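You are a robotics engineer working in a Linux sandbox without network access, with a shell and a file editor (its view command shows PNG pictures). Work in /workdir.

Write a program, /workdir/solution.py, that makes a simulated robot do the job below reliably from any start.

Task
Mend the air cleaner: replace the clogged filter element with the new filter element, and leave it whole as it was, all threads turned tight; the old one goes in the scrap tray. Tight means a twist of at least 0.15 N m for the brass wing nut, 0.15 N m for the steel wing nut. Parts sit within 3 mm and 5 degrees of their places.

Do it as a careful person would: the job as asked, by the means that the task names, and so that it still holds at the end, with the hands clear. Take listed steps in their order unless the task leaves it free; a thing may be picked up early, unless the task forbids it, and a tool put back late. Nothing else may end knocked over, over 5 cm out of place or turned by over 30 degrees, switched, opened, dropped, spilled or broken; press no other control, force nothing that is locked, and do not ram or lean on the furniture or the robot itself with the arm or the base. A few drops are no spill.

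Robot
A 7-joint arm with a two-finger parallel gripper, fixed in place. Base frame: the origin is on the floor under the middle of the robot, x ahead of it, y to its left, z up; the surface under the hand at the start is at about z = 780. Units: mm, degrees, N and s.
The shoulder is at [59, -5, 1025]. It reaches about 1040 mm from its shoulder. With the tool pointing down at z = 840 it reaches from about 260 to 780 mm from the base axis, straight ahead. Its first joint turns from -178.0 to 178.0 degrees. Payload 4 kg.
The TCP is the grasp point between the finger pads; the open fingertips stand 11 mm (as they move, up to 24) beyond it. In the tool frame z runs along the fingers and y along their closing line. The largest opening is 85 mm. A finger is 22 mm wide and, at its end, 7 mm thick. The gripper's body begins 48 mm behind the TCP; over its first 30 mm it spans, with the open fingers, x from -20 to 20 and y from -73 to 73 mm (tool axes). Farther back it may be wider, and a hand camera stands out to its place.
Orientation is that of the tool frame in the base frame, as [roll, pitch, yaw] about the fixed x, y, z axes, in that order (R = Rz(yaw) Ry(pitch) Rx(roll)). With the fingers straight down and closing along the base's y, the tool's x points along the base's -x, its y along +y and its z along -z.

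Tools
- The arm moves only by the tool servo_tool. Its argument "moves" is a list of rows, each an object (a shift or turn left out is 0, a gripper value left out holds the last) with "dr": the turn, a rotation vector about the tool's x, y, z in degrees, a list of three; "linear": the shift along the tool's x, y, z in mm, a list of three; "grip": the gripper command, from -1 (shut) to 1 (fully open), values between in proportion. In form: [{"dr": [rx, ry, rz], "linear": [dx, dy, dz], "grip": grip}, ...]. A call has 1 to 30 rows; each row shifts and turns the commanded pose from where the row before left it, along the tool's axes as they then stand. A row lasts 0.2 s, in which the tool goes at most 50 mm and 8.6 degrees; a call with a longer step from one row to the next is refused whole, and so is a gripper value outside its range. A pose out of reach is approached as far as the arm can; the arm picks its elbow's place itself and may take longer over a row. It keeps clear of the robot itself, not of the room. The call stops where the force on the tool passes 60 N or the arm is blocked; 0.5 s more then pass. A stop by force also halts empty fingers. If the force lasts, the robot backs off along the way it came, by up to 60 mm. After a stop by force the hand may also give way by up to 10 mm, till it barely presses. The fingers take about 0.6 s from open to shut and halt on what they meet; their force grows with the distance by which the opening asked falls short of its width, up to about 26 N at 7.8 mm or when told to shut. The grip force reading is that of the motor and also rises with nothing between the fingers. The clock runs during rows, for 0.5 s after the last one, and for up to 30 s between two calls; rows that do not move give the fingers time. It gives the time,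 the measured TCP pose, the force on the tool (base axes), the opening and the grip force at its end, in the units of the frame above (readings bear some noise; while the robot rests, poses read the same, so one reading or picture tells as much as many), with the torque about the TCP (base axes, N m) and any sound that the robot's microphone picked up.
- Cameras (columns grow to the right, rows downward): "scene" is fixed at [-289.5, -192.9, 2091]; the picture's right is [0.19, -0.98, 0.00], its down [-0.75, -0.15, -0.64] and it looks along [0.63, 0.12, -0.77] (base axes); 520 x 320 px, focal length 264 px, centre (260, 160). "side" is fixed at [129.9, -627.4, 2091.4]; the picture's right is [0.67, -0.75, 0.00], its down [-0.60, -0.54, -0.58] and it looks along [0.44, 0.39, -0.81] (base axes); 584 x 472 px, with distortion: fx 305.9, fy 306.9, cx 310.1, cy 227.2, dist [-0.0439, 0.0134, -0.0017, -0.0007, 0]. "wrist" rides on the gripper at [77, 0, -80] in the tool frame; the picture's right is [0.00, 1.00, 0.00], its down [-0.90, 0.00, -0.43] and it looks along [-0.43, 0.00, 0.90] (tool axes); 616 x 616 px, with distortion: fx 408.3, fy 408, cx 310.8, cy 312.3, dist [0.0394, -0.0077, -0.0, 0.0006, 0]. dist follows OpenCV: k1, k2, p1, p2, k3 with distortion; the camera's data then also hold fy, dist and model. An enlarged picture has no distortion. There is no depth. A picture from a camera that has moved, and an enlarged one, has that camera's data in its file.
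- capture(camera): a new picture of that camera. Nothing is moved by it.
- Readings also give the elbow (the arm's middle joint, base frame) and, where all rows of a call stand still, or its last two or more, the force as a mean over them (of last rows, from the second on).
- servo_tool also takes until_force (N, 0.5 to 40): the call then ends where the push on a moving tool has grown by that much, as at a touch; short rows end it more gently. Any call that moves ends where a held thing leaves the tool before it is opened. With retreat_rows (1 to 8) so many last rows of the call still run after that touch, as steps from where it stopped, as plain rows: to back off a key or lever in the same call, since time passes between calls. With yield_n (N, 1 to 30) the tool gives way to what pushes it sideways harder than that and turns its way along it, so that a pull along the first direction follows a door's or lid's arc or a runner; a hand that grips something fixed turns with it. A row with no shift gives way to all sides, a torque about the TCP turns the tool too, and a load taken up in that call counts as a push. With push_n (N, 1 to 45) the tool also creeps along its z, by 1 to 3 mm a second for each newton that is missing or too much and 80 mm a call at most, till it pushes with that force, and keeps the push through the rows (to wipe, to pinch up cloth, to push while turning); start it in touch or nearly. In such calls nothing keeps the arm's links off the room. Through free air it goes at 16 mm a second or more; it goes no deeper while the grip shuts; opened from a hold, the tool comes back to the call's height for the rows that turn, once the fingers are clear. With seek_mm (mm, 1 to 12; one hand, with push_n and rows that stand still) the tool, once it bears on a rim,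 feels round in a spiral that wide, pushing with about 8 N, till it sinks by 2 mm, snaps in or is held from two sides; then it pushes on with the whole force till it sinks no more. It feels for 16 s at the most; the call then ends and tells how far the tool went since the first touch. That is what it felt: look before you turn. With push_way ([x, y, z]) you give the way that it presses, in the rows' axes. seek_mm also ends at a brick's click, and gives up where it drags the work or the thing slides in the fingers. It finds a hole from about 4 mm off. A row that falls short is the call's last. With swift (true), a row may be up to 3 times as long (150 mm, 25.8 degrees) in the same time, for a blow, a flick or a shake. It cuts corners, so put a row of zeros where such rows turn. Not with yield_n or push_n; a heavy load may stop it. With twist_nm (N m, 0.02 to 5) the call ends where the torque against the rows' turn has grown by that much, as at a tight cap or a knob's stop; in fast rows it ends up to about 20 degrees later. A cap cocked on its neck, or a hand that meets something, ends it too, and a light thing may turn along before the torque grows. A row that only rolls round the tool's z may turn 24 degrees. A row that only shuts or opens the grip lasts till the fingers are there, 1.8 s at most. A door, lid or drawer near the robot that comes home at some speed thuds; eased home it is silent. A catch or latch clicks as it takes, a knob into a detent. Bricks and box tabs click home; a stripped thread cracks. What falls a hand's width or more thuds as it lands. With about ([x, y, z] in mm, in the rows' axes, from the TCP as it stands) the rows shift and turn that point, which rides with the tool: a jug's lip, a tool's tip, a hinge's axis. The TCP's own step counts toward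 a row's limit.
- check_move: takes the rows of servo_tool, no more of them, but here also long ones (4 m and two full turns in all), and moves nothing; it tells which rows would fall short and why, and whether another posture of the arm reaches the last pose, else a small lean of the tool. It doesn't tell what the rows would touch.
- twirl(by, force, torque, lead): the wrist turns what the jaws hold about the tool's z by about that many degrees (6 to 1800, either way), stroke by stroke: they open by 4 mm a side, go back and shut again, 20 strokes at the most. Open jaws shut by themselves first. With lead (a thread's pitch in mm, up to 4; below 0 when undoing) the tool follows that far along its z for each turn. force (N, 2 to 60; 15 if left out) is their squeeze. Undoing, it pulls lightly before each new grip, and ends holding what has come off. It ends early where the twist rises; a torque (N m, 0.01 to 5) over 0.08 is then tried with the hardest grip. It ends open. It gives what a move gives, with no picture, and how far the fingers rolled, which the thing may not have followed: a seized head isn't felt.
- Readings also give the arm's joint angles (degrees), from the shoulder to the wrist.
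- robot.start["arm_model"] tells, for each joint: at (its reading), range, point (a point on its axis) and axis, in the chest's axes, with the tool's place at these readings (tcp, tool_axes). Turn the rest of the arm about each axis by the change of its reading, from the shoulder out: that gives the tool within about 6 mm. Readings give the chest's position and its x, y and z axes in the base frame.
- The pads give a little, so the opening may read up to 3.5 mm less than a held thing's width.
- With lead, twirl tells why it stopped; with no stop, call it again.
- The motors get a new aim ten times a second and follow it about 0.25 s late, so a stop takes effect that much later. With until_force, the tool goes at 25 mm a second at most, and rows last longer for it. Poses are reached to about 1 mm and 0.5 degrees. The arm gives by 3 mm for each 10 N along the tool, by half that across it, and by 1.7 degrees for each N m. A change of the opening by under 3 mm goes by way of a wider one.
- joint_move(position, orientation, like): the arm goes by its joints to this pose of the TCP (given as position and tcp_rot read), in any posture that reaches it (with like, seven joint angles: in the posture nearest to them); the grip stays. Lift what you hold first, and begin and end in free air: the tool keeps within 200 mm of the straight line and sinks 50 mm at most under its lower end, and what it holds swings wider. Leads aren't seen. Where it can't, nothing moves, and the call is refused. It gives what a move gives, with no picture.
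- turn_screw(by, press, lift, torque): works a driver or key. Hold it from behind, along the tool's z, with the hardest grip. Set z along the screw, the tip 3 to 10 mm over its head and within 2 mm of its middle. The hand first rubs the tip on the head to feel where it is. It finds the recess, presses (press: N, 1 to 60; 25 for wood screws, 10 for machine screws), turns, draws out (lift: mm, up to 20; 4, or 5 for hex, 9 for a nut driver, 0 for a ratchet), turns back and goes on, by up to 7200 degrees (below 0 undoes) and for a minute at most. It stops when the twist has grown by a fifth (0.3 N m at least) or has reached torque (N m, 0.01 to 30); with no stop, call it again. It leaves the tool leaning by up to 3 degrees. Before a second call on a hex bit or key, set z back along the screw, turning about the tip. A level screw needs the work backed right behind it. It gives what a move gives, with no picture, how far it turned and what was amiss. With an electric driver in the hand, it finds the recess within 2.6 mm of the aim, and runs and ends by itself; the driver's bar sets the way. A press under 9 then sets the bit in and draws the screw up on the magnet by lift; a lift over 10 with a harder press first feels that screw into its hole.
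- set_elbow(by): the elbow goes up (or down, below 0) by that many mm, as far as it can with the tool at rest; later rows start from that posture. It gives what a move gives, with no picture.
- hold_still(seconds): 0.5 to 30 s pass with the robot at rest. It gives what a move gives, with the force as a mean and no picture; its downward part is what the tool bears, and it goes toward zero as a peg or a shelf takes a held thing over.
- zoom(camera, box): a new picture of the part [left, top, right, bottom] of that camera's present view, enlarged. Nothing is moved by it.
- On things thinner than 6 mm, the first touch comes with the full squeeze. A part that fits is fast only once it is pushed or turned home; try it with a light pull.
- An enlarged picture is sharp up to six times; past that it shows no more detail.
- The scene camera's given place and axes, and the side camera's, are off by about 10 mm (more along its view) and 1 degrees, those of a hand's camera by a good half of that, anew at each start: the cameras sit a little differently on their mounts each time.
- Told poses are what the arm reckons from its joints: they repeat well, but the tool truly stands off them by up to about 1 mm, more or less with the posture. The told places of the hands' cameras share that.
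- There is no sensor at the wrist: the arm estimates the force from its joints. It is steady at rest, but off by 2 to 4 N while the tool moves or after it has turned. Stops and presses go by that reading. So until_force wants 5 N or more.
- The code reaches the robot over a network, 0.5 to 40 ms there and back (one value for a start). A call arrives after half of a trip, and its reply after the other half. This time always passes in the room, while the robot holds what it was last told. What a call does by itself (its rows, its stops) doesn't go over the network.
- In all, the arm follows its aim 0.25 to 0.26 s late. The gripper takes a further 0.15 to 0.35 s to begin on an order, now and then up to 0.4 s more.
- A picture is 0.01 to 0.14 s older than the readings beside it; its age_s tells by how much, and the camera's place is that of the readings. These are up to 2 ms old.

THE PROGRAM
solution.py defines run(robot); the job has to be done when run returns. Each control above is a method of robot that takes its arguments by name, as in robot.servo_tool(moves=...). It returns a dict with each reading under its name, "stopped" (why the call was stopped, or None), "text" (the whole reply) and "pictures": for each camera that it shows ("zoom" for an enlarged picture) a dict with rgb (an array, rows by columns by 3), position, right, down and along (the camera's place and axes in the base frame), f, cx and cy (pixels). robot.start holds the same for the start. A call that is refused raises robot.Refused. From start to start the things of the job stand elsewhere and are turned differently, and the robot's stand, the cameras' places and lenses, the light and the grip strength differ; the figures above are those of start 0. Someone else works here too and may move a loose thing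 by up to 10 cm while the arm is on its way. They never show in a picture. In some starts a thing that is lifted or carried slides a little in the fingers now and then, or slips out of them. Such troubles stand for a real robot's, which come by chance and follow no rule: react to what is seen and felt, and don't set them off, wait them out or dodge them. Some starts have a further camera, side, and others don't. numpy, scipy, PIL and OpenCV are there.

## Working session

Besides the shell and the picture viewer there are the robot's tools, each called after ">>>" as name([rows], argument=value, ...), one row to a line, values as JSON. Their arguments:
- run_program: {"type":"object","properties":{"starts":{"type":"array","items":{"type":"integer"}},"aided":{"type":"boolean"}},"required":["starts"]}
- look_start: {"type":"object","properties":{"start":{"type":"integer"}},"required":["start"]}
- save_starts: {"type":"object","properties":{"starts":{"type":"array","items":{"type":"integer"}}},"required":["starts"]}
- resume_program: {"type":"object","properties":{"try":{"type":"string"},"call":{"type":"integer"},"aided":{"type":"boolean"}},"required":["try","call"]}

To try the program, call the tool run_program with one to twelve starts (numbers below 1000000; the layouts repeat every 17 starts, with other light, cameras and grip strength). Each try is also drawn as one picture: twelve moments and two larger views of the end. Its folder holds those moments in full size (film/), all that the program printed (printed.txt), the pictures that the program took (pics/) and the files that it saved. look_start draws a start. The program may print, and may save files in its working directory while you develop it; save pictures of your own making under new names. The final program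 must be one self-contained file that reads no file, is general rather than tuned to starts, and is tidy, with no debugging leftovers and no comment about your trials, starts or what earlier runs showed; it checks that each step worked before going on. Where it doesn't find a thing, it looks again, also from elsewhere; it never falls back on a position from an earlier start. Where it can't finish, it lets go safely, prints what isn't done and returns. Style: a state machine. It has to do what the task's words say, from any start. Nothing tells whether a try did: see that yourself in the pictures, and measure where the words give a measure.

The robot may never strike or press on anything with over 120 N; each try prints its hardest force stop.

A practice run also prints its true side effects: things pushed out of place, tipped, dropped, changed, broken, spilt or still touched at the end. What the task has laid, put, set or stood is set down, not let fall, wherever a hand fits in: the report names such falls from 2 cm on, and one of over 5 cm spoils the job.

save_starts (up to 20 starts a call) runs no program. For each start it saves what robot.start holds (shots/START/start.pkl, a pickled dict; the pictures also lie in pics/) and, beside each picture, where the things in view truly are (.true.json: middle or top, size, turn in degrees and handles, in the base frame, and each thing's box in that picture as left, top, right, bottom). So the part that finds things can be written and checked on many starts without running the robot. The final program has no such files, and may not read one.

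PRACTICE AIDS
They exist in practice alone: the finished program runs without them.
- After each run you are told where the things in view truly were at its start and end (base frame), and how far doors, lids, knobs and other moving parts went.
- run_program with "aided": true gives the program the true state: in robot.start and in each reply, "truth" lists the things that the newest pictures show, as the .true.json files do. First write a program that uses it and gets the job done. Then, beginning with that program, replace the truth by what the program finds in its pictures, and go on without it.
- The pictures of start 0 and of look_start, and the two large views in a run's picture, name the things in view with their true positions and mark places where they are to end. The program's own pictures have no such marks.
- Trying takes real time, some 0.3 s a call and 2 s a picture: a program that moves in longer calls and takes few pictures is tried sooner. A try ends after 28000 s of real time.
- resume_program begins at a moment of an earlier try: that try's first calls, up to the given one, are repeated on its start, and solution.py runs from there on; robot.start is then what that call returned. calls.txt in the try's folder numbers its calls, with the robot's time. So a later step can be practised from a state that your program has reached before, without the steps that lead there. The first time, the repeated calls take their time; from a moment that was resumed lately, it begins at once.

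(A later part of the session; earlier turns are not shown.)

```bash
cd /workdir; ls; ls runs; wc -l src/*; cat src/1_head.py src/2_vision.py
```

```text
__pycache__
e1.py
final.py
lib.py
m.py
mk.sh
mont.py
off.py
pics
runs
shots
solution.py
src
start0
t1.py
t2.py
t3.py
t4.py
t5.py
t6.py
v
vis.py
vv.py
002_start0
003_start0
004_start0
005_start0
006_start0
007_start0
008_start0
009_start0
010_start0
011_start0
012_start0
013_start0
013_start13
013_start14
013_start15
013_start8
013_start9
014_start15
014_start8
015_start0
016_start0
017_start13
017_start2
017_start8
017_start9
   85 src/1_head.py
  259 src/2_vision.py
  243 src/3_arm.py
  624 src/4_job.py
   68 src/9_dev.py
 1279 total
"""Mends the air cleaner: strips it, swaps the filter element and builds it up again.

Units are mm, degrees, N and N m. The place of a thing is the middle of its foot.
"""
from collections import Counter
from dataclasses import dataclass
from enum import Enum, auto

import cv2
import numpy as np
from scipy import ndimage
from scipy.optimize import least_squares
from scipy.spatial.transform import Rotation


# ---------------------------------------------------------------- the parts

@dataclass(frozen=True)
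class Part:
    name: str
    rings: tuple        # radii of the outer and inner edge of its top face
    face: float         # height of that face over its foot
    tint: tuple         # colour of that face: log(red / green), log(blue / green)
    radius: float = 0   # overall radius
    height: float = 0   # overall height
    seat: float = 0     # height of its foot over the bench when it is fitted
    hold: float = 0     # height of the TCP over its foot when it is gripped
    pitch: float = 0    # thread pitch of a nut
    thread: float = 0   # how far a nut rises until it is off its thread

    @property
    def width(self):
        return 2 * self.rings[0]


STEEL_NUT = Part("steel wing nut", (8.92, 3.78), 10, (0, 0), 20, 20, 152, 25.5, 1.0, 6.5)
COVER = Part("red cover", (22.9, 4.15), 94, (1.1, 0.1), 43, 94, 58, 102.5)
BRASS_NUT = Part("brass wing nut", (8.92, 4.5), 11.3, (0.24, -1.0), 17, 20, 122, 25.5, 1.25, 8.5)
PLATE = Part("retaining plate", (28.4, 4.73), 9, (0, 0), 29, 9, 113, 20.5)
SLEEVE = Part("foam sleeve", (29.05, 24.55), 52, (-0.05, -0.03), 29, 52, 58, 59)
OLD_ELEMENT = Part("clogged filter element", (22.9, 4.73), 55, (0.26, -0.42), 23, 55, 58, 61)
NEW_ELEMENT = Part("new filter element", (22.9, 4.73), 55, (0.04, -0.6), 23, 55, 58, 61)
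DISH = Part("dish of the housing", (47.8, 44.3), 66, (0, 0), 48)
STUD = Part("stud", (3.0, 2.02), 163, (0, 0), 3)

BENCH_GUESS = 780       # the bench's height before it has been felt
CARRY_HEIGHT = 180      # what is carried stays this far over the bench
HOUSING_RADIUS = 96
TRAY_SIDE, TRAY_HEIGHT, TRAY_FLOOR = 115, 30, 4
TIP_LENGTH = 23.9       # nearly shut fingertips stand this far beyond the TCP
UP = np.array([0.0, 0.0, 1.0])


def wrap(angle, period=360):
    return (angle + period / 2) % period - period / 2


def unit(heading):
    return np.array([np.cos(np.radians(heading)), np.sin(np.radians(heading)), 0.0])


def at_height(point, z):
    return np.array([point[0], point[1], z], float)


def apart(a, b):
    return float(np.hypot(a[0] - b[0], a[1] - b[1]))


def turned(rotation_vector):
    return Rotation.from_rotvec(rotation_vector, degrees=True).as_matrix()


def attitude(heading, lean=0.0):
    """Tool axes with the fingers down, the tool's x along heading, leaning that way by lean."""
    return turned(heading * UP) @ np.diag([1.0, -1.0, -1.0]) @ turned([0, lean, 0])


def square_to(normal):
    """Two unit vectors at right angles to normal; the base's x and y where it points up."""
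    first = np.cross([0, 1, 0] if abs(normal[1]) < 0.9 else [0, 0, 1], normal)
    first = first / np.linalg.norm(first)
    return first, np.cross(normal, first)


# ---------------------------------------------------------------- seeing

class View:
    """A picture with its camera. mount corrects the camera's place and axes, in its own frame."""

    def __init__(self, picture, mount=np.zeros(6), white=np.ones(3)):
        self.picture = picture
        self.rgb = (picture["rgb"] / white).astype(np.float32)
        axes = np.array([picture["right"], picture["down"], picture["along"]], float).T
        self.origin = np.array(picture["position"], float) + axes @ mount[:3]
        self.axes = axes @ turned(mount[3:])
        self.focal = np.array([picture["f"], picture.get("fy", picture["f"])], float)
        self.middle = np.array([picture["cx"], picture["cy"]], float)
        self.distortion = np.array(picture.get("dist", np.zeros(5)), float)

    def project(self, points):
        local = (np.asarray(points, float) - self.origin) @ self.axes
        depth = np.maximum(local[..., 2], 1e-3)
        x, y = local[..., 0] / depth, local[..., 1] / depth
        k1, k2, p1, p2, k3 = self.distortion
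        r2 = np.minimum(x * x + y * y, 2.5)
        gain = 1 + r2 * (k1 + r2 * (k2 + r2 * k3))
        bent = [x * gain + 2 * p1 * x * y + p2 * (r2 + 2 * x * x),
                y * gain + p1 * (r2 + 2 * y * y) + 2 * p2 * x * y]
        return np.stack(bent, -1) * self.focal + self.middle

    def rays(self, pixels):
        flat = (np.array(pixels, float).reshape(-1, 1, 2) - self.middle) / self.focal
        flat = cv2.undistortPoints(flat, np.eye(3), self.distortion).reshape(-1, 2)
        return np.c_[flat, np.ones(len(flat))] @ self.axes.T

    def meet(self, rays, point, normal=UP):
        """Where rays from the camera meet the plane through point."""
        return self.origin + rays * ((point - self.origin) @ normal / (rays @ normal))[:, None]

    def pixel_size(self, point):
        return max((point - self.origin) @ self.axes[:, 2], 1.0) / self.focal[0]

    def sample(self, points, image=None):
        """The picture's values at a grid of points, and which of those are in view."""
        image = self.rgb if image is None else image
        u, v = np.moveaxis(self.project(points).astype(np.float32), -1, 0)
        inside = (u > 0) & (u < image.shape[1] - 1) & (v > 0) & (v < image.shape[0] - 1)
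        return cv2.remap(image, u, v, cv2.INTER_LINEAR, borderMode=cv2.BORDER_REPLICATE), inside


@dataclass
class Sighting:
    part: Part
    centre: np.ndarray  # middle of the top face
    normal: np.ndarray  # the way that the top face looks
    support: float      # share of the face's edges that the picture shows
    wings: float = 0.0  # heading of a nut's wings

    @property
    def foot(self):
        return self.centre - self.part.face * self.normal

    @property
    def tilt(self):
        return float(np.degrees(np.arccos(np.clip(self.normal[2], -1, 1))))


def plane_grid(centre, half, step, normal=UP):
    first, second = square_to(normal)
    ticks = np.arange(-int(half / step), int(half / step) + 1) * step
    return centre + ticks[None, :, None] * first + ticks[:, None, None] * second


def tint_of(rgb):
    logs = np.log(np.maximum(rgb, 0) + 4)
    return logs[..., [0, 2]] - logs[..., [1]]


def edge_field(image, inside):
    """Edge directions as doubled angles, so that light-to-dark and dark-to-light count alike."""
    image = cv2.GaussianBlur(image, (0, 0), 1.0)
    gx, gy = cv2.Sobel(image, cv2.CV_32F, 1, 0) / 8, cv2.Sobel(image, cv2.CV_32F, 0, 1) / 8
    xx, yy, xy = (gx * gx).sum(2), (gy * gy).sum(2), (gx * gy).sum(2)
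    weight = inside / (xx + yy + 9)
    return (xx - yy) * weight, 2 * xy * weight


def correlate(image, kernel):
    return cv2.filter2D(image, -1, kernel.astype(np.float32), borderType=cv2.BORDER_CONSTANT)


def outline_score(field, weight, direction):
    """How well edges follow an outline, given as a kernel with the direction across it."""
    weight = weight / weight.sum()
    return (correlate(field[0], weight * np.cos(2 * direction))
            + correlate(field[1], weight * np.sin(2 * direction)))


def spot_face(view, part, centre, half, normal=UP):
    """The likeliest place of a part's top face in a plane, within half of centre, and its score."""
    outer, inner = part.rings
    step = max(0.8 * view.pixel_size(centre), inner / 24, (half + outer) / 400)
    grid = plane_grid(centre, half + outer + 4 * step, step, normal)
    image, inside = view.sample(grid)
    field = edge_field(image, inside)
    reach = int(outer / step) + 2
    y, x = np.mgrid[-reach:reach + 1, -reach:reach + 1]
    radius, direction = np.hypot(x, y), np.arctan2(y, x)
    score = sum(outline_score(field, np.maximum(0, 1 - abs(radius - ring / step)), direction)
                for ring in part.rings) / 2
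    band = abs(radius - (outer + inner) / 2 / step) < max(0.3 * (outer - inner) / step, 0.8)
    miss = np.linalg.norm(tint_of(correlate(image, band / band.sum())) - part.tint, axis=-1)
    score = score / (1 + (miss / (0.2 + 0.3 * np.hypot(*part.tint))) ** 4)
    score[np.linalg.norm(grid - centre, axis=-1) > half] = -1
    best = np.unravel_index(score.argmax(), score.shape)
    return grid[best], float(score[best])


def ring_edges(view, centre, normal, radius, band, count=120):
    """Points of the sharpest edge within band of a circle."""
    first, second = square_to(normal)
    angles = np.linspace(0, 2 * np.pi, count, endpoint=False)
    outward = np.outer(np.cos(angles), first) + np.outer(np.sin(angles), second)
    offsets = np.linspace(-band, band, 41)
    strips, inside = view.sample(centre + outward[:, None] * (radius + offsets)[None, :, None])
    blur = max(1.5, 0.6 * view.pixel_size(centre) / (band / 20))
    strips = cv2.GaussianBlur(strips, (0, 0), sigmaX=blur, sigmaY=0.5, borderType=cv2.BORDER_REPLICATE)
    slope = np.linalg.norm(np.gradient(strips, axis=1), axis=2)
    peak = slope[:, 2:-2].argmax(1) + 2
    before, top, after = (slope[np.arange(count), peak + shift] for shift in (-1, 0, 1))
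    good = inside.all(1) & (top > before) & (top > after) & (top > 0.1 * np.percentile(top, 75))
    found = offsets[peak] + band / 40 * (before - after) / np.minimum(before - 2 * top + after, -1e-6)
    return (centre + outward * (radius + found)[:, None])[good]


def fit_face(view, part, centre, normal=UP, loose=False):
    """Fits the face's two circles to the picture; loose also frees its height and its tilt."""
    pixel = view.pixel_size(centre)
    narrow = min(max(0.6, 2.5 * pixel), 0.45 * (part.rings[0] - part.rings[1]))
    wide = min(2.5 * narrow, 0.45 * (part.rings[0] - part.rings[1]))
    for band in (wide, wide, narrow) if loose else (wide, narrow):
        edges = [ring_edges(view, centre, normal, ring, band) for ring in part.rings]
        radii = np.repeat(part.rings, [len(points) for points in edges])
        if len(radii) < 30:
            return Sighting(part, centre, normal, 0.0)
        rays = np.concatenate(edges) - view.origin
        frame = np.array([*square_to(normal), normal])

        def pose(change):
            change = np.r_[change, np.zeros(5 - len(change))]
            return centre + change[:3] @ frame, turned(change[3:] @ frame[:2]) @ normal

        def misfit(change):
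            middle, facing = pose(change)
            return np.linalg.norm(view.meet(rays, middle, facing) - middle, axis=1) - radii

        fit = least_squares(misfit, np.zeros(5 if loose else 2), loss="cauchy", f_scale=band / 6)
        centre, normal = pose(fit.x)
    return Sighting(part, centre, normal, float((abs(fit.fun) < narrow / 2).sum() / 240))


def wing_heading(view, part, centre):
    """Heading of the wings of an upright nut: where the colour round its hub stands out most."""
    headings = np.arange(0, 360, 2.0)
    outward = np.array([unit(heading) for heading in headings])
    ridge = np.array([(10.5, 4.5), (11.5, 6.5), (12.5, 8), (13.5, 9), (14.5, 9), (15.5, 8.5), (16, 7.5)])
    colours, _ = view.sample(centre + outward[:, None] * ridge[None, :, :1] + UP * ridge[None, :, 1:])
    tints = tint_of(colours)
    features = tints if any(part.tint) else np.dstack([tints, np.log(colours[..., 1] + 8)])
    contrast = np.linalg.norm(features - np.median(features, axis=0), axis=2)
    contrast = ndimage.gaussian_filter1d(np.minimum(contrast, 0.6).mean(1), 3.5, mode="wrap")
    return float(headings[(contrast[:90] + contrast[90:]).argmax()])


def find_part(view, part, foot, half, rises=(0,)):
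    """An upright part within half of foot, or None. rises are the heights to try for it."""
    tries = [spot_face(view, part, foot + (part.face + rise) * UP, half) for rise in rises]
    centre, score = max(tries, key=lambda found: found[1])
    if score < 0.3:
        return None
    seen = fit_face(view, part, centre)
    if seen.support < 0.3:
        return None
    if part.pitch:
        seen.wings = wing_heading(view, part, seen.centre)
    return seen


def find_red(view, z):
    """Places at height z of red patches about as large as the cover, the best match first."""
    tint = tint_of(cv2.GaussianBlur(view.rgb, (0, 0), 0.8))
    red = (tint[..., 0] > 0.6) & (tint[..., 1] > -0.16)
    count, _, stats, middles = cv2.connectedComponentsWithStats(red.astype(np.uint8))
    found = []
    for label in range(1, count):
        ray = view.rays(middles[label])
        if ray[0, 2] < -0.2:
            place = view.meet(ray, z * UP)[0]
            size = stats[label, cv2.CC_STAT_AREA] * view.pixel_size(place) ** 2 / (2 * COVER.radius) ** 2
            if 0.08 < size < 2.5:
                found.append((abs(np.log(size)), place))
    return [place for _, place in sorted(found, key=lambda item: item[0])]


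def find_tray(view, near, half):
    """The middle of the tray's square rim within half of near (a point on the bench), or None."""
    step = 2.0
    grid = plane_grid(near + TRAY_HEIGHT * UP, half + 0.75 * TRAY_SIDE, step)
    field = edge_field(*view.sample(grid))
    reach = int(0.72 * TRAY_SIDE / step)
    y, x = np.mgrid[-reach:reach + 1, -reach:reach + 1] * step
    best_score, best_place = 0.5, None
    for angle in np.radians(np.arange(0, 90, 3.0)):
        a, b = x * np.cos(angle) + y * np.sin(angle), y * np.cos(angle) - x * np.sin(angle)
        sides = [outline_score(field, np.maximum(0, 1 - abs(across - sign * (TRAY_SIDE / 2 - 1)) / 3.5)
                               * (abs(along) < 0.4 * TRAY_SIDE), direction)
                 for across, along, direction in ((a, b, angle), (b, a, angle + np.pi / 2)) for sign in (1, -1)]
        score = (np.mean(sides, 0) + np.min(sides, 0)) / 2
        score[np.linalg.norm(grid[..., :2] - near[:2], axis=-1) > half] = -1
        if score.max() > best_score:
            best_score, best_place = score.max(), grid[np.unravel_index(score.argmax(), score.shape)]
    return None if best_place is None else at_height(best_place, near[2])


def bare_bench(view):
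    """The bench's colour, and a mask of the pixels that show it: wide, even and of one colour."""
    smooth = cv2.GaussianBlur(view.rgb, (0, 0), 2.0)
    logs = np.log(smooth + 8)
    slope = np.hypot(cv2.Sobel(logs, cv2.CV_32F, 1, 0), cv2.Sobel(logs, cv2.CV_32F, 0, 1)).max(2) / 8
    even = (slope < 0.014) & (np.linalg.norm(tint_of(smooth), axis=-1) < 0.35)
    even = ndimage.binary_opening(even, iterations=2)
    labels, _ = ndimage.label(even)
    sizes = np.bincount(labels[even], minlength=1)
    widest = labels == sizes.argmax()
    colour = np.median(smooth[widest], axis=0)
    alike = np.linalg.norm(tint_of(smooth) - tint_of(colour), axis=-1) < 0.1
    return colour, widest & alike


def fit_mount(observations, centre, keep_depth):
    """The camera's mount and the steel nut's place, from the edges of its hub in many pictures.

    Views with an upright tool cannot tell the camera's place along the tool from the nut's
    height, so either that place (keep_depth) or the height is held at its given value.
    """
    bare = [(dict(picture, rgb=np.zeros((1, 1, 3))), pixels) for picture, pixels in observations]
    tool_axis = -View(bare[0][0]).axes[2]

    def misfit(values):
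        mount, middle, radius = values[:6], values[6:9], values[9]
        parts = []
        for picture, pixels in bare:
            view = View(picture, mount)
            parts.append(np.linalg.norm(view.meet(view.rays(pixels), middle) - middle, axis=1) - radius)
        held = mount[:3] @ tool_axis if keep_depth else middle[2] - centre[2]
        return np.concatenate(parts + [mount[:3] / 60, mount[3:] / 6, [held] * 40])

    values = np.r_[np.zeros(6), centre, STEEL_NUT.rings[0]]
    values = least_squares(misfit, values, loss="soft_l1", f_scale=0.5).x
    fit = least_squares(misfit, values, loss="cauchy", f_scale=0.2)
    return fit.x[:6], fit.x[6:9], float(np.median(abs(fit.fun)))
```

```bash
cd /workdir; cat src/3_arm.py src/9_dev.py; cat off.py m.py mk.sh
```

```text
# ---------------------------------------------------------------- moving

class Setback(Exception):
    """A step did not work out; the job takes stock and tries again."""


class Stuck(Exception):
    """The job cannot go on."""


@dataclass
class Pose:
    position: np.ndarray
    heading: float
    lean: float = 0.0

    @property
    def axes(self):
        return attitude(self.heading, self.lean)

    def raised(self, rise):
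        return Pose(self.position + rise * UP, self.heading, self.lean)

    def at(self, z):
        return Pose(at_height(self.position, z), self.heading, self.lean)


class Arm:
    """Moves the hand and takes its pictures.

    position and axes are measured, aim is what the arm was last told. Positions are those of
    the point midway between the pads, which lies at middle in the tool frame.
    """

    def __init__(self, robot):
        self.robot = robot
        start = robot.start
        self.middle = np.zeros(3)
        self.mount = np.zeros(6)
        self.white = np.ones(3)
        self.note(start)
        self.aim = self.measured()
        model = start["arm_model"]
        joints = np.array(model["point"], float)
        shoulder = at_height(joints[0], joints[1][2])
        self.shoulder = np.array(start["chest position"]) + shoulder @ np.array(start["chest axes"])
        self.span = np.linalg.norm(joints[3] - joints[1]) + np.linalg.norm(joints[5] - joints[3]) - 13
        self.hand_length = np.linalg.norm(model["tcp"] - joints[5])
        self.lens = start["pictures"]["wrist"]
        self.camera_place = (self.lens["position"] - self.position) @ self.axes
        self.camera_axes = self.axes.T @ View(self.lens).axes

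    def note(self, reading):
        self.axes = Rotation.from_euler("xyz", reading["tcp_rot"], degrees=True).as_matrix()
        self.position = np.array(reading["position"]) + self.axes @ self.middle
        self.gap, self.moment, self.stopped = reading["finger_gap"], reading["moment"], reading["stopped"]

    def measured(self):
        heading = np.degrees(np.arctan2(self.axes[0, 1], -self.axes[1, 1]))
        return Pose(self.position, float(heading), float(np.degrees(np.arcsin(self.axes[2, 0]))))

    def centre_on(self, point):
        """Takes the point, which the shut fingers hold, to lie midway between the pads."""
        shift = np.array([0, (point - self.position) @ self.axes[:, 1], 0])
        self.middle = self.middle + shift
        self.position = self.position + self.axes @ shift
        self.aim = Pose(self.aim.position + self.aim.axes @ shift, self.aim.heading, self.aim.lean)

    # ---- reach

    def bearing(self, point):
        """The direction from the shoulder to a point. The wrist is mid-range at that heading."""
        return float(np.degrees(np.arctan2(point[1] - self.shoulder[1], point[0] - self.shoulder[0])))

    def excess(self, pose):
        """By how much a pose lies too far out; zero or less where the arm reaches it."""
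        wrist = pose.position - self.hand_length * pose.axes[:, 2] - self.shoulder
        return float(np.hypot(*wrist[:2]) - np.sqrt(max(self.span ** 2 - wrist[2] ** 2, 0)))

    def within_reach(self, pose):
        inward = max(self.excess(pose), 0) * unit(self.bearing(pose.position))
        return Pose(pose.position - inward, pose.heading, pose.lean)

    # ---- moves

    def swing_to(self, pose):
        """Goes to a pose by the joints, into a posture with the elbow up."""
        angles = Rotation.from_matrix(pose.axes).as_euler("xyz", degrees=True)
        self.note(self.robot.joint_move(position=(pose.position - pose.axes @ self.middle).tolist(),
                                        orientation=angles.tolist(),
                                        like=[self.bearing(pose.position), 20, 0, 80, 0, 60, 0]))
        self.aim = self.measured() if self.stopped else pose

    def move(self, goal, step=35.0, gap=None, **options):
        """A straight move, after setting the gap if one is given; tells whether it ran to its end.

        The hand turns the way that keeps the wrist off its stops.
        """
        start = self.aim
        shift, tip = goal.position - start.position, goal.lean - start.lean
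        before, after = self.bearing(start.position), self.bearing(goal.position)
        turn = wrap(after - before) + wrap(goal.heading - after) - wrap(start.heading - before)
        distance = np.linalg.norm(shift)
        turn_step = 12.0 if abs(tip) < 1e-6 and abs(start.lean) < 1e-6 and distance < 10 else 7.5
        count = int(np.ceil(max(distance / step, np.hypot(turn, tip) / turn_step - 0.05, 1)))

        def part_way(share):
            return Pose(start.position + share * shift, start.heading + share * turn, start.lean + share * tip)

        poses = [part_way(share) for share in np.linspace(0, 1, count + 1)]
        rows = [] if gap is None else [self.grip_row(gap)]
        for here, there in zip(poses, poses[1:]):
            linear = there.position - here.position - (there.axes - here.axes) @ self.middle
            roll = Rotation.from_matrix(here.axes.T @ there.axes).as_rotvec(degrees=True)
            rows.append({"linear": (linear @ here.axes).round(4).tolist(), "dr": roll.round(4).tolist()})
        self.aim = poses[-1]
        for first in range(0, len(rows), 30):
            self.note(self.robot.servo_tool(moves=rows[first:first + 30], **options))
            if self.stopped:
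                now = self.measured()
                if distance > abs(turn):
                    self.aim = part_way((now.position - start.position) @ shift / distance ** 2)
                elif turn:
                    self.aim = part_way(0.5 + wrap(now.heading - start.heading - turn / 2) / turn)
                return False
        return True

    def go(self, goal, **options):
        """A move through free air. What it falls short by refines the reckoning of the aim."""
        if not self.move(goal, **options):
            raise Setback(f"a move was stopped: {self.stopped}")
        off = self.position - self.aim.position
        if np.linalg.norm(off) > 8:
            self.aim = self.measured()
            raise Setback("the hand did not get to its goal")
        trust = 0.15 if np.linalg.norm(off) < 2 else 0.8
        self.aim = Pose(self.aim.position + trust * off, self.aim.heading, self.aim.lean)

    def settle(self, goal):
        """Corrects the hand's place sideways, if it is further off than the joints' friction leaves it."""
        for _ in range(2):
            off = at_height(self.position - goal.position, 0)
            if np.linalg.norm(off) < 0.75:
                return
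            self.aim = Pose(self.aim.position + 0.6 * off, self.aim.heading, self.aim.lean)
            self.move(goal)

    def feel_down(self, z, force=8.0, step=4.0):
        """Lowers the hand to z at most; tells whether it met something on the way."""
        return not self.move(self.aim.at(z), step=step, until_force=force)

    @staticmethod
    def grip_row(gap):
        return {"grip": float(np.clip(gap / 42.5 - 1, -1, 1))}

    def set_gap(self, gap):
        self.note(self.robot.servo_tool(moves=[self.grip_row(gap)]))

    # ---- senses

    def twist(self):
        """The torque about the vertical, as a mean of a few readings at rest."""
        readings = []
        for _ in range(4):
            self.note(self.robot.hold_still(seconds=0.5))
            readings.append(self.moment[2])
        return float(np.mean(readings))

    def look(self, centre=None, half=0.0):
        """A view from the hand's camera: whole, or enlarged to show half round centre."""
        box = None if centre is None else self.frame(centre, half)
        if box:
            picture = self.robot.zoom(camera="wrist", box=box)["pictures"]["zoom"]
        else:
            picture = self.robot.capture(camera="wrist")["pictures"]["wrist"]
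        self.axes = View(picture).axes @ self.camera_axes.T
        self.position = picture["position"] + self.axes @ (self.middle - self.camera_place)
        return View(picture, self.mount, self.white)

    def frame(self, centre, half):
        """The box of the camera's present view that shows half round centre; None if that is most of it."""
        told = dict(zip(("right", "down", "along"), (self.axes @ self.camera_axes).T))
        told["position"] = self.position + self.axes @ (self.camera_place - self.middle)
        expected = View({**self.lens, **told}, self.mount)
        size = np.array(expected.rgb.shape[1::-1])
        rim = expected.project(centre + half * np.array([unit(angle) for angle in range(0, 360, 30)]))
        reach = max(np.ptp(rim, axis=0).max() / 2 + 4, size.min() / 12)
        if reach > 0.42 * size.min():
            return None
        middle = np.clip((rim.min(0) + rim.max(0)) / 2, reach, size - reach)
        return [int(value) for value in (*(middle - reach), *(middle + reach))]


# ---------------------------------------------------------------- room on the bench

class BenchMap:
    """Where the bench is bare, and how much room the hand has there."""

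    CELL = 6.0
    UNKNOWN_HEIGHT, UNKNOWN_OVERHANG = 220, 22
    # The hand as boxes in the tool frame: from x, to x, half width, underside above the TCP.
    HAND = ((-22, 22, 75, 12), (-52, 0, 45, 58), (0, 97, 22, 58), (-52, 70, 52, 105))

    def __init__(self, centre):
        self.z = centre[2]
        self.grid = plane_grid(centre, 560, self.CELL)
        self.bare = np.zeros(self.grid.shape[:2], bool)
        self.strange = np.zeros((0, 4))

    def add(self, view):
        shown, inside = view.sample(self.grid, bare_bench(view)[1].astype(np.float32))
        self.bare |= inside & (shown > 0.5)

    def finish(self, known):
        """Takes what is neither bare nor one of the known things for something tall."""
        clear = self.bare.copy()
        for x, y, radius, _ in known:
            clear |= np.hypot(self.grid[..., 0] - x, self.grid[..., 1] - y) < radius + 30
        strange = ndimage.binary_opening(~clear, np.ones((2, 2)))
        rims = self.grid[strange & ndimage.binary_dilation(~strange)]
        self.strange = np.c_[rims[:, :2], np.tile([self.UNKNOWN_OVERHANG, self.UNKNOWN_HEIGHT], (len(rims), 1))]

    def bare_places(self, radius):
        room = ndimage.distance_transform_edt(ndimage.binary_closing(self.bare)) * self.CELL
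        return self.grid[::2, ::2][room[::2, ::2] > radius]

    def hand_room(self, pose, gap, known):
        """The least sideways distance from the hand to anything that stands high enough to meet it."""
        position, heading, lean = pose.position, pose.heading, pose.lean
        things = np.vstack([self.strange, known])
        offsets = things[:, :2] - position[:2]
        along, across = offsets @ unit(heading)[:2], abs(offsets @ unit(heading + 90)[:2])
        sine, cosine = np.sin(np.radians(lean)), np.cos(np.radians(lean))
        least = np.inf
        for back, front, half, under in ((-13, 13, gap / 2 + 12, -26),) + self.HAND:
            tall = self.z + things[:, 3] > position[2] + under * cosine + back * sine - 3
            ends = back * cosine - (under + 40) * sine, front * cosine - under * sine
            outside = np.maximum(np.maximum(ends[0] - along, along - ends[1]), 0)
            room = np.hypot(outside, np.maximum(across - half, 0)) - things[:, 2]
            least = min(least, room[tall].min(initial=np.inf))
        return float(least)




# ---- DEV ONLY
import traceback, time as _time
_LOG = open('log.txt', 'w')
def L(*a):
    print(*a, file=_LOG, flush=True)
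np.set_printoptions(precision=2, suppress=True, linewidth=200)
_KEYS = ('steel', 'cover', 'brass', 'plate', 'sleeve', 'clogged', 'new f', 'housing', 'tray')
class Spy:
    def __init__(s, robot):
        s._r = robot; s.start = robot.start; s.Refused = robot.Refused; s.n = 0; s.pics = 0; s.T = {}
    def __getattr__(s, name):
        def call(**k):
            s.n += 1
            r = getattr(s._r, name)(**k)
            if name in ('zoom', 'capture'):
                s.pics += 1
                L(f'#{s.n} {name} pic{s.pics}', k.get('box', ''))
            else:
                m = k.get('moves', [])
                d = ''
                if m:
                    d = 'n%d lin%s dr%s' % (len(m), np.sum([x.get('linear', [0, 0, 0]) for x in m], 0).round(1).tolist(), np.sum([x.get('dr', [0, 0, 0]) for x in m], 0).round(1).tolist())
                    g = [round((x['grip'] + 1) * 42.5) for x in m if 'grip' in x]
                    d += f' g{g}' if g else ''
                o = {a: b for a, b in k.items() if a != 'moves'}
                extra = [l for l in r['text'].split('\n') if not l.startswith(('time', 'position', 'tcp_rot', 'wrist_force', 'moment', 'finger_', 'joint', 'elbow', 'chest', 'mean force'))]
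                L(f"#{s.n} {name[:5]} t{r['time']:.0f} {d} {o or ''} p{r['position']} r{r['tcp_rot']} F{r['wrist_force']} Mz{r['moment'][2]} gap{r['finger_gap']} J3,7 {r['joint angles'][2]:.0f},{r['joint angles'][6]:.0f}", ('STOP[%s]' % r['stopped']) if r['stopped'] else '', ' | '.join(l for l in extra if not l.startswith('stopped')))
            for t in r.get('truth', []) or []:
                if any(q in t['name'] for q in _KEYS) and 'centre' in t:
                    v = (t['centre'][:2], t['foot_top_z'][0], t['yaw'], t['tilt'])
                    if s.T.get(t['name']) != v:
                        s.T[t['name']] = v; L('      TRUE', t['name'], *v)
            return r
        return call
def _wrap(owner, name, fmt):
    f = owner[name] if isinstance(owner, dict) else getattr(owner, name)
    def g(*a, **k):
        r = f(*a, **k)
        L('   ', name, fmt(r, *a, **k))
        return r
    if isinstance(owner, dict): owner[name] = g
    else: setattr(owner, name, g)
_S = lambda s: s and f'{s.part.name} foot{s.foot} tilt{s.tilt:.1f} sup{s.support:.2f} w{s.wings:.0f}'
_wrap(globals(), 'find_part', lambda r, v, p, *a, **k: _S(r) or p.name + ' NONE')
_wrap(globals(), 'fit_mount', lambda r, *a, **k: r)
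_wrap(globals(), 'find_tray', lambda r, *a, **k: r)
_H = lambda r, j, *a: f'{j.held.centre} sup{j.held.support:.2f} lean{j.upright_lean():.1f} loose{j.first_look.centre}{j.first_look.normal} mid{j.arm.middle}'
_wrap(Job, 'note_grip', _H); _wrap(Job, 'check_held', _H)
_wrap(Job, 'parking_place', lambda r, *a: r)
_wrap(Arm, 'twist', lambda r, *a: round(r, 2))
for _st in State:
    if hasattr(Job, _st.name.lower()):
        def _mk(f, n):
            def g(self):
                if n != 'NEXT_STEP': L('==', n, _time.strftime('%H:%M:%S'), self.steps[0][0].name if self.steps else '', 'bench', round(self.bench_z, 1), 'stud', self.stud)
                try: return f(self)
                except Exception as e:
                    L('!!', type(e).__name__, e); raise
            return g
        setattr(Job, _st.name.lower(), _mk(getattr(Job, _st.name.lower()), _st.name))
def run(robot):
    spy = Spy(robot)
    try: Job(spy).run()
    except Exception:
        L(traceback.format_exc()); print(traceback.format_exc()[-900:])
    print('calls', spy.n, 'pics', spy.pics, 'cpu', round(_time.process_time()))
import json,glob,pickle,numpy as np
from PIL import Image
from mont import mont
from final import *
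np.set_printoptions(precision=2,suppress=True,linewidth=190)
def load(run,idx):
    f=[x for x in glob.glob(f'runs/{run}*/pics/{idx:03d}_*.png') if 'scene' not in x and 'side' not in x][0]
    d=json.load(open(f[:-4]+'.json')); d={k:(np.array(v) if isinstance(v,list) else v) for k,v in d.items()}
    d['rgb']=np.array(Image.open(f).convert('RGB')); return d
def toolpose(run,pic,start):
    d=pickle.load(open(f'shots/{start}/start.pkl','rb')); w=d['pictures']['wrist']
    R0=Rotation.from_euler('xyz',d['tcp_rot'],degrees=True).as_matrix()
    A=lambda p: np.array([p['right'],p['down'],p['along']]).T
    R=A(pic)@A(w).T@R0
    return pic['position']-R@((w['position']-d['position'])@R0),R
def show(ims,cols=5,w=300,labels=None):
    Image.fromarray(mont([np.clip(i,0,255).astype(np.uint8) for i in ims],cols,w,w,labels)).save('v/m.png')
import sys,numpy as np
from mont import mont
from PIL import Image
cols=int(sys.argv[1]); w=int(sys.argv[2]); fs=sys.argv[3:]
ims=[np.array(Image.open(f).convert('RGB')) for f in fs]
print([i.shape for i in ims])
h=int(w*max(i.shape[0]/i.shape[1] for i in ims)); h=min(h,w)
Image.fromarray(mont(ims,cols,w,h,[f.split('/')[-1][:-4] for f in fs])).save('v/m.png')
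cd /workdir
cat src/1_head.py src/2_vision.py src/3_arm.py src/4_job.py > final.py
if [ "$1" = final ]; then cp final.py solution.py; else cat final.py src/9_dev.py > solution.py; fi
python -m py_compile solution.py && wc -l final.py
```

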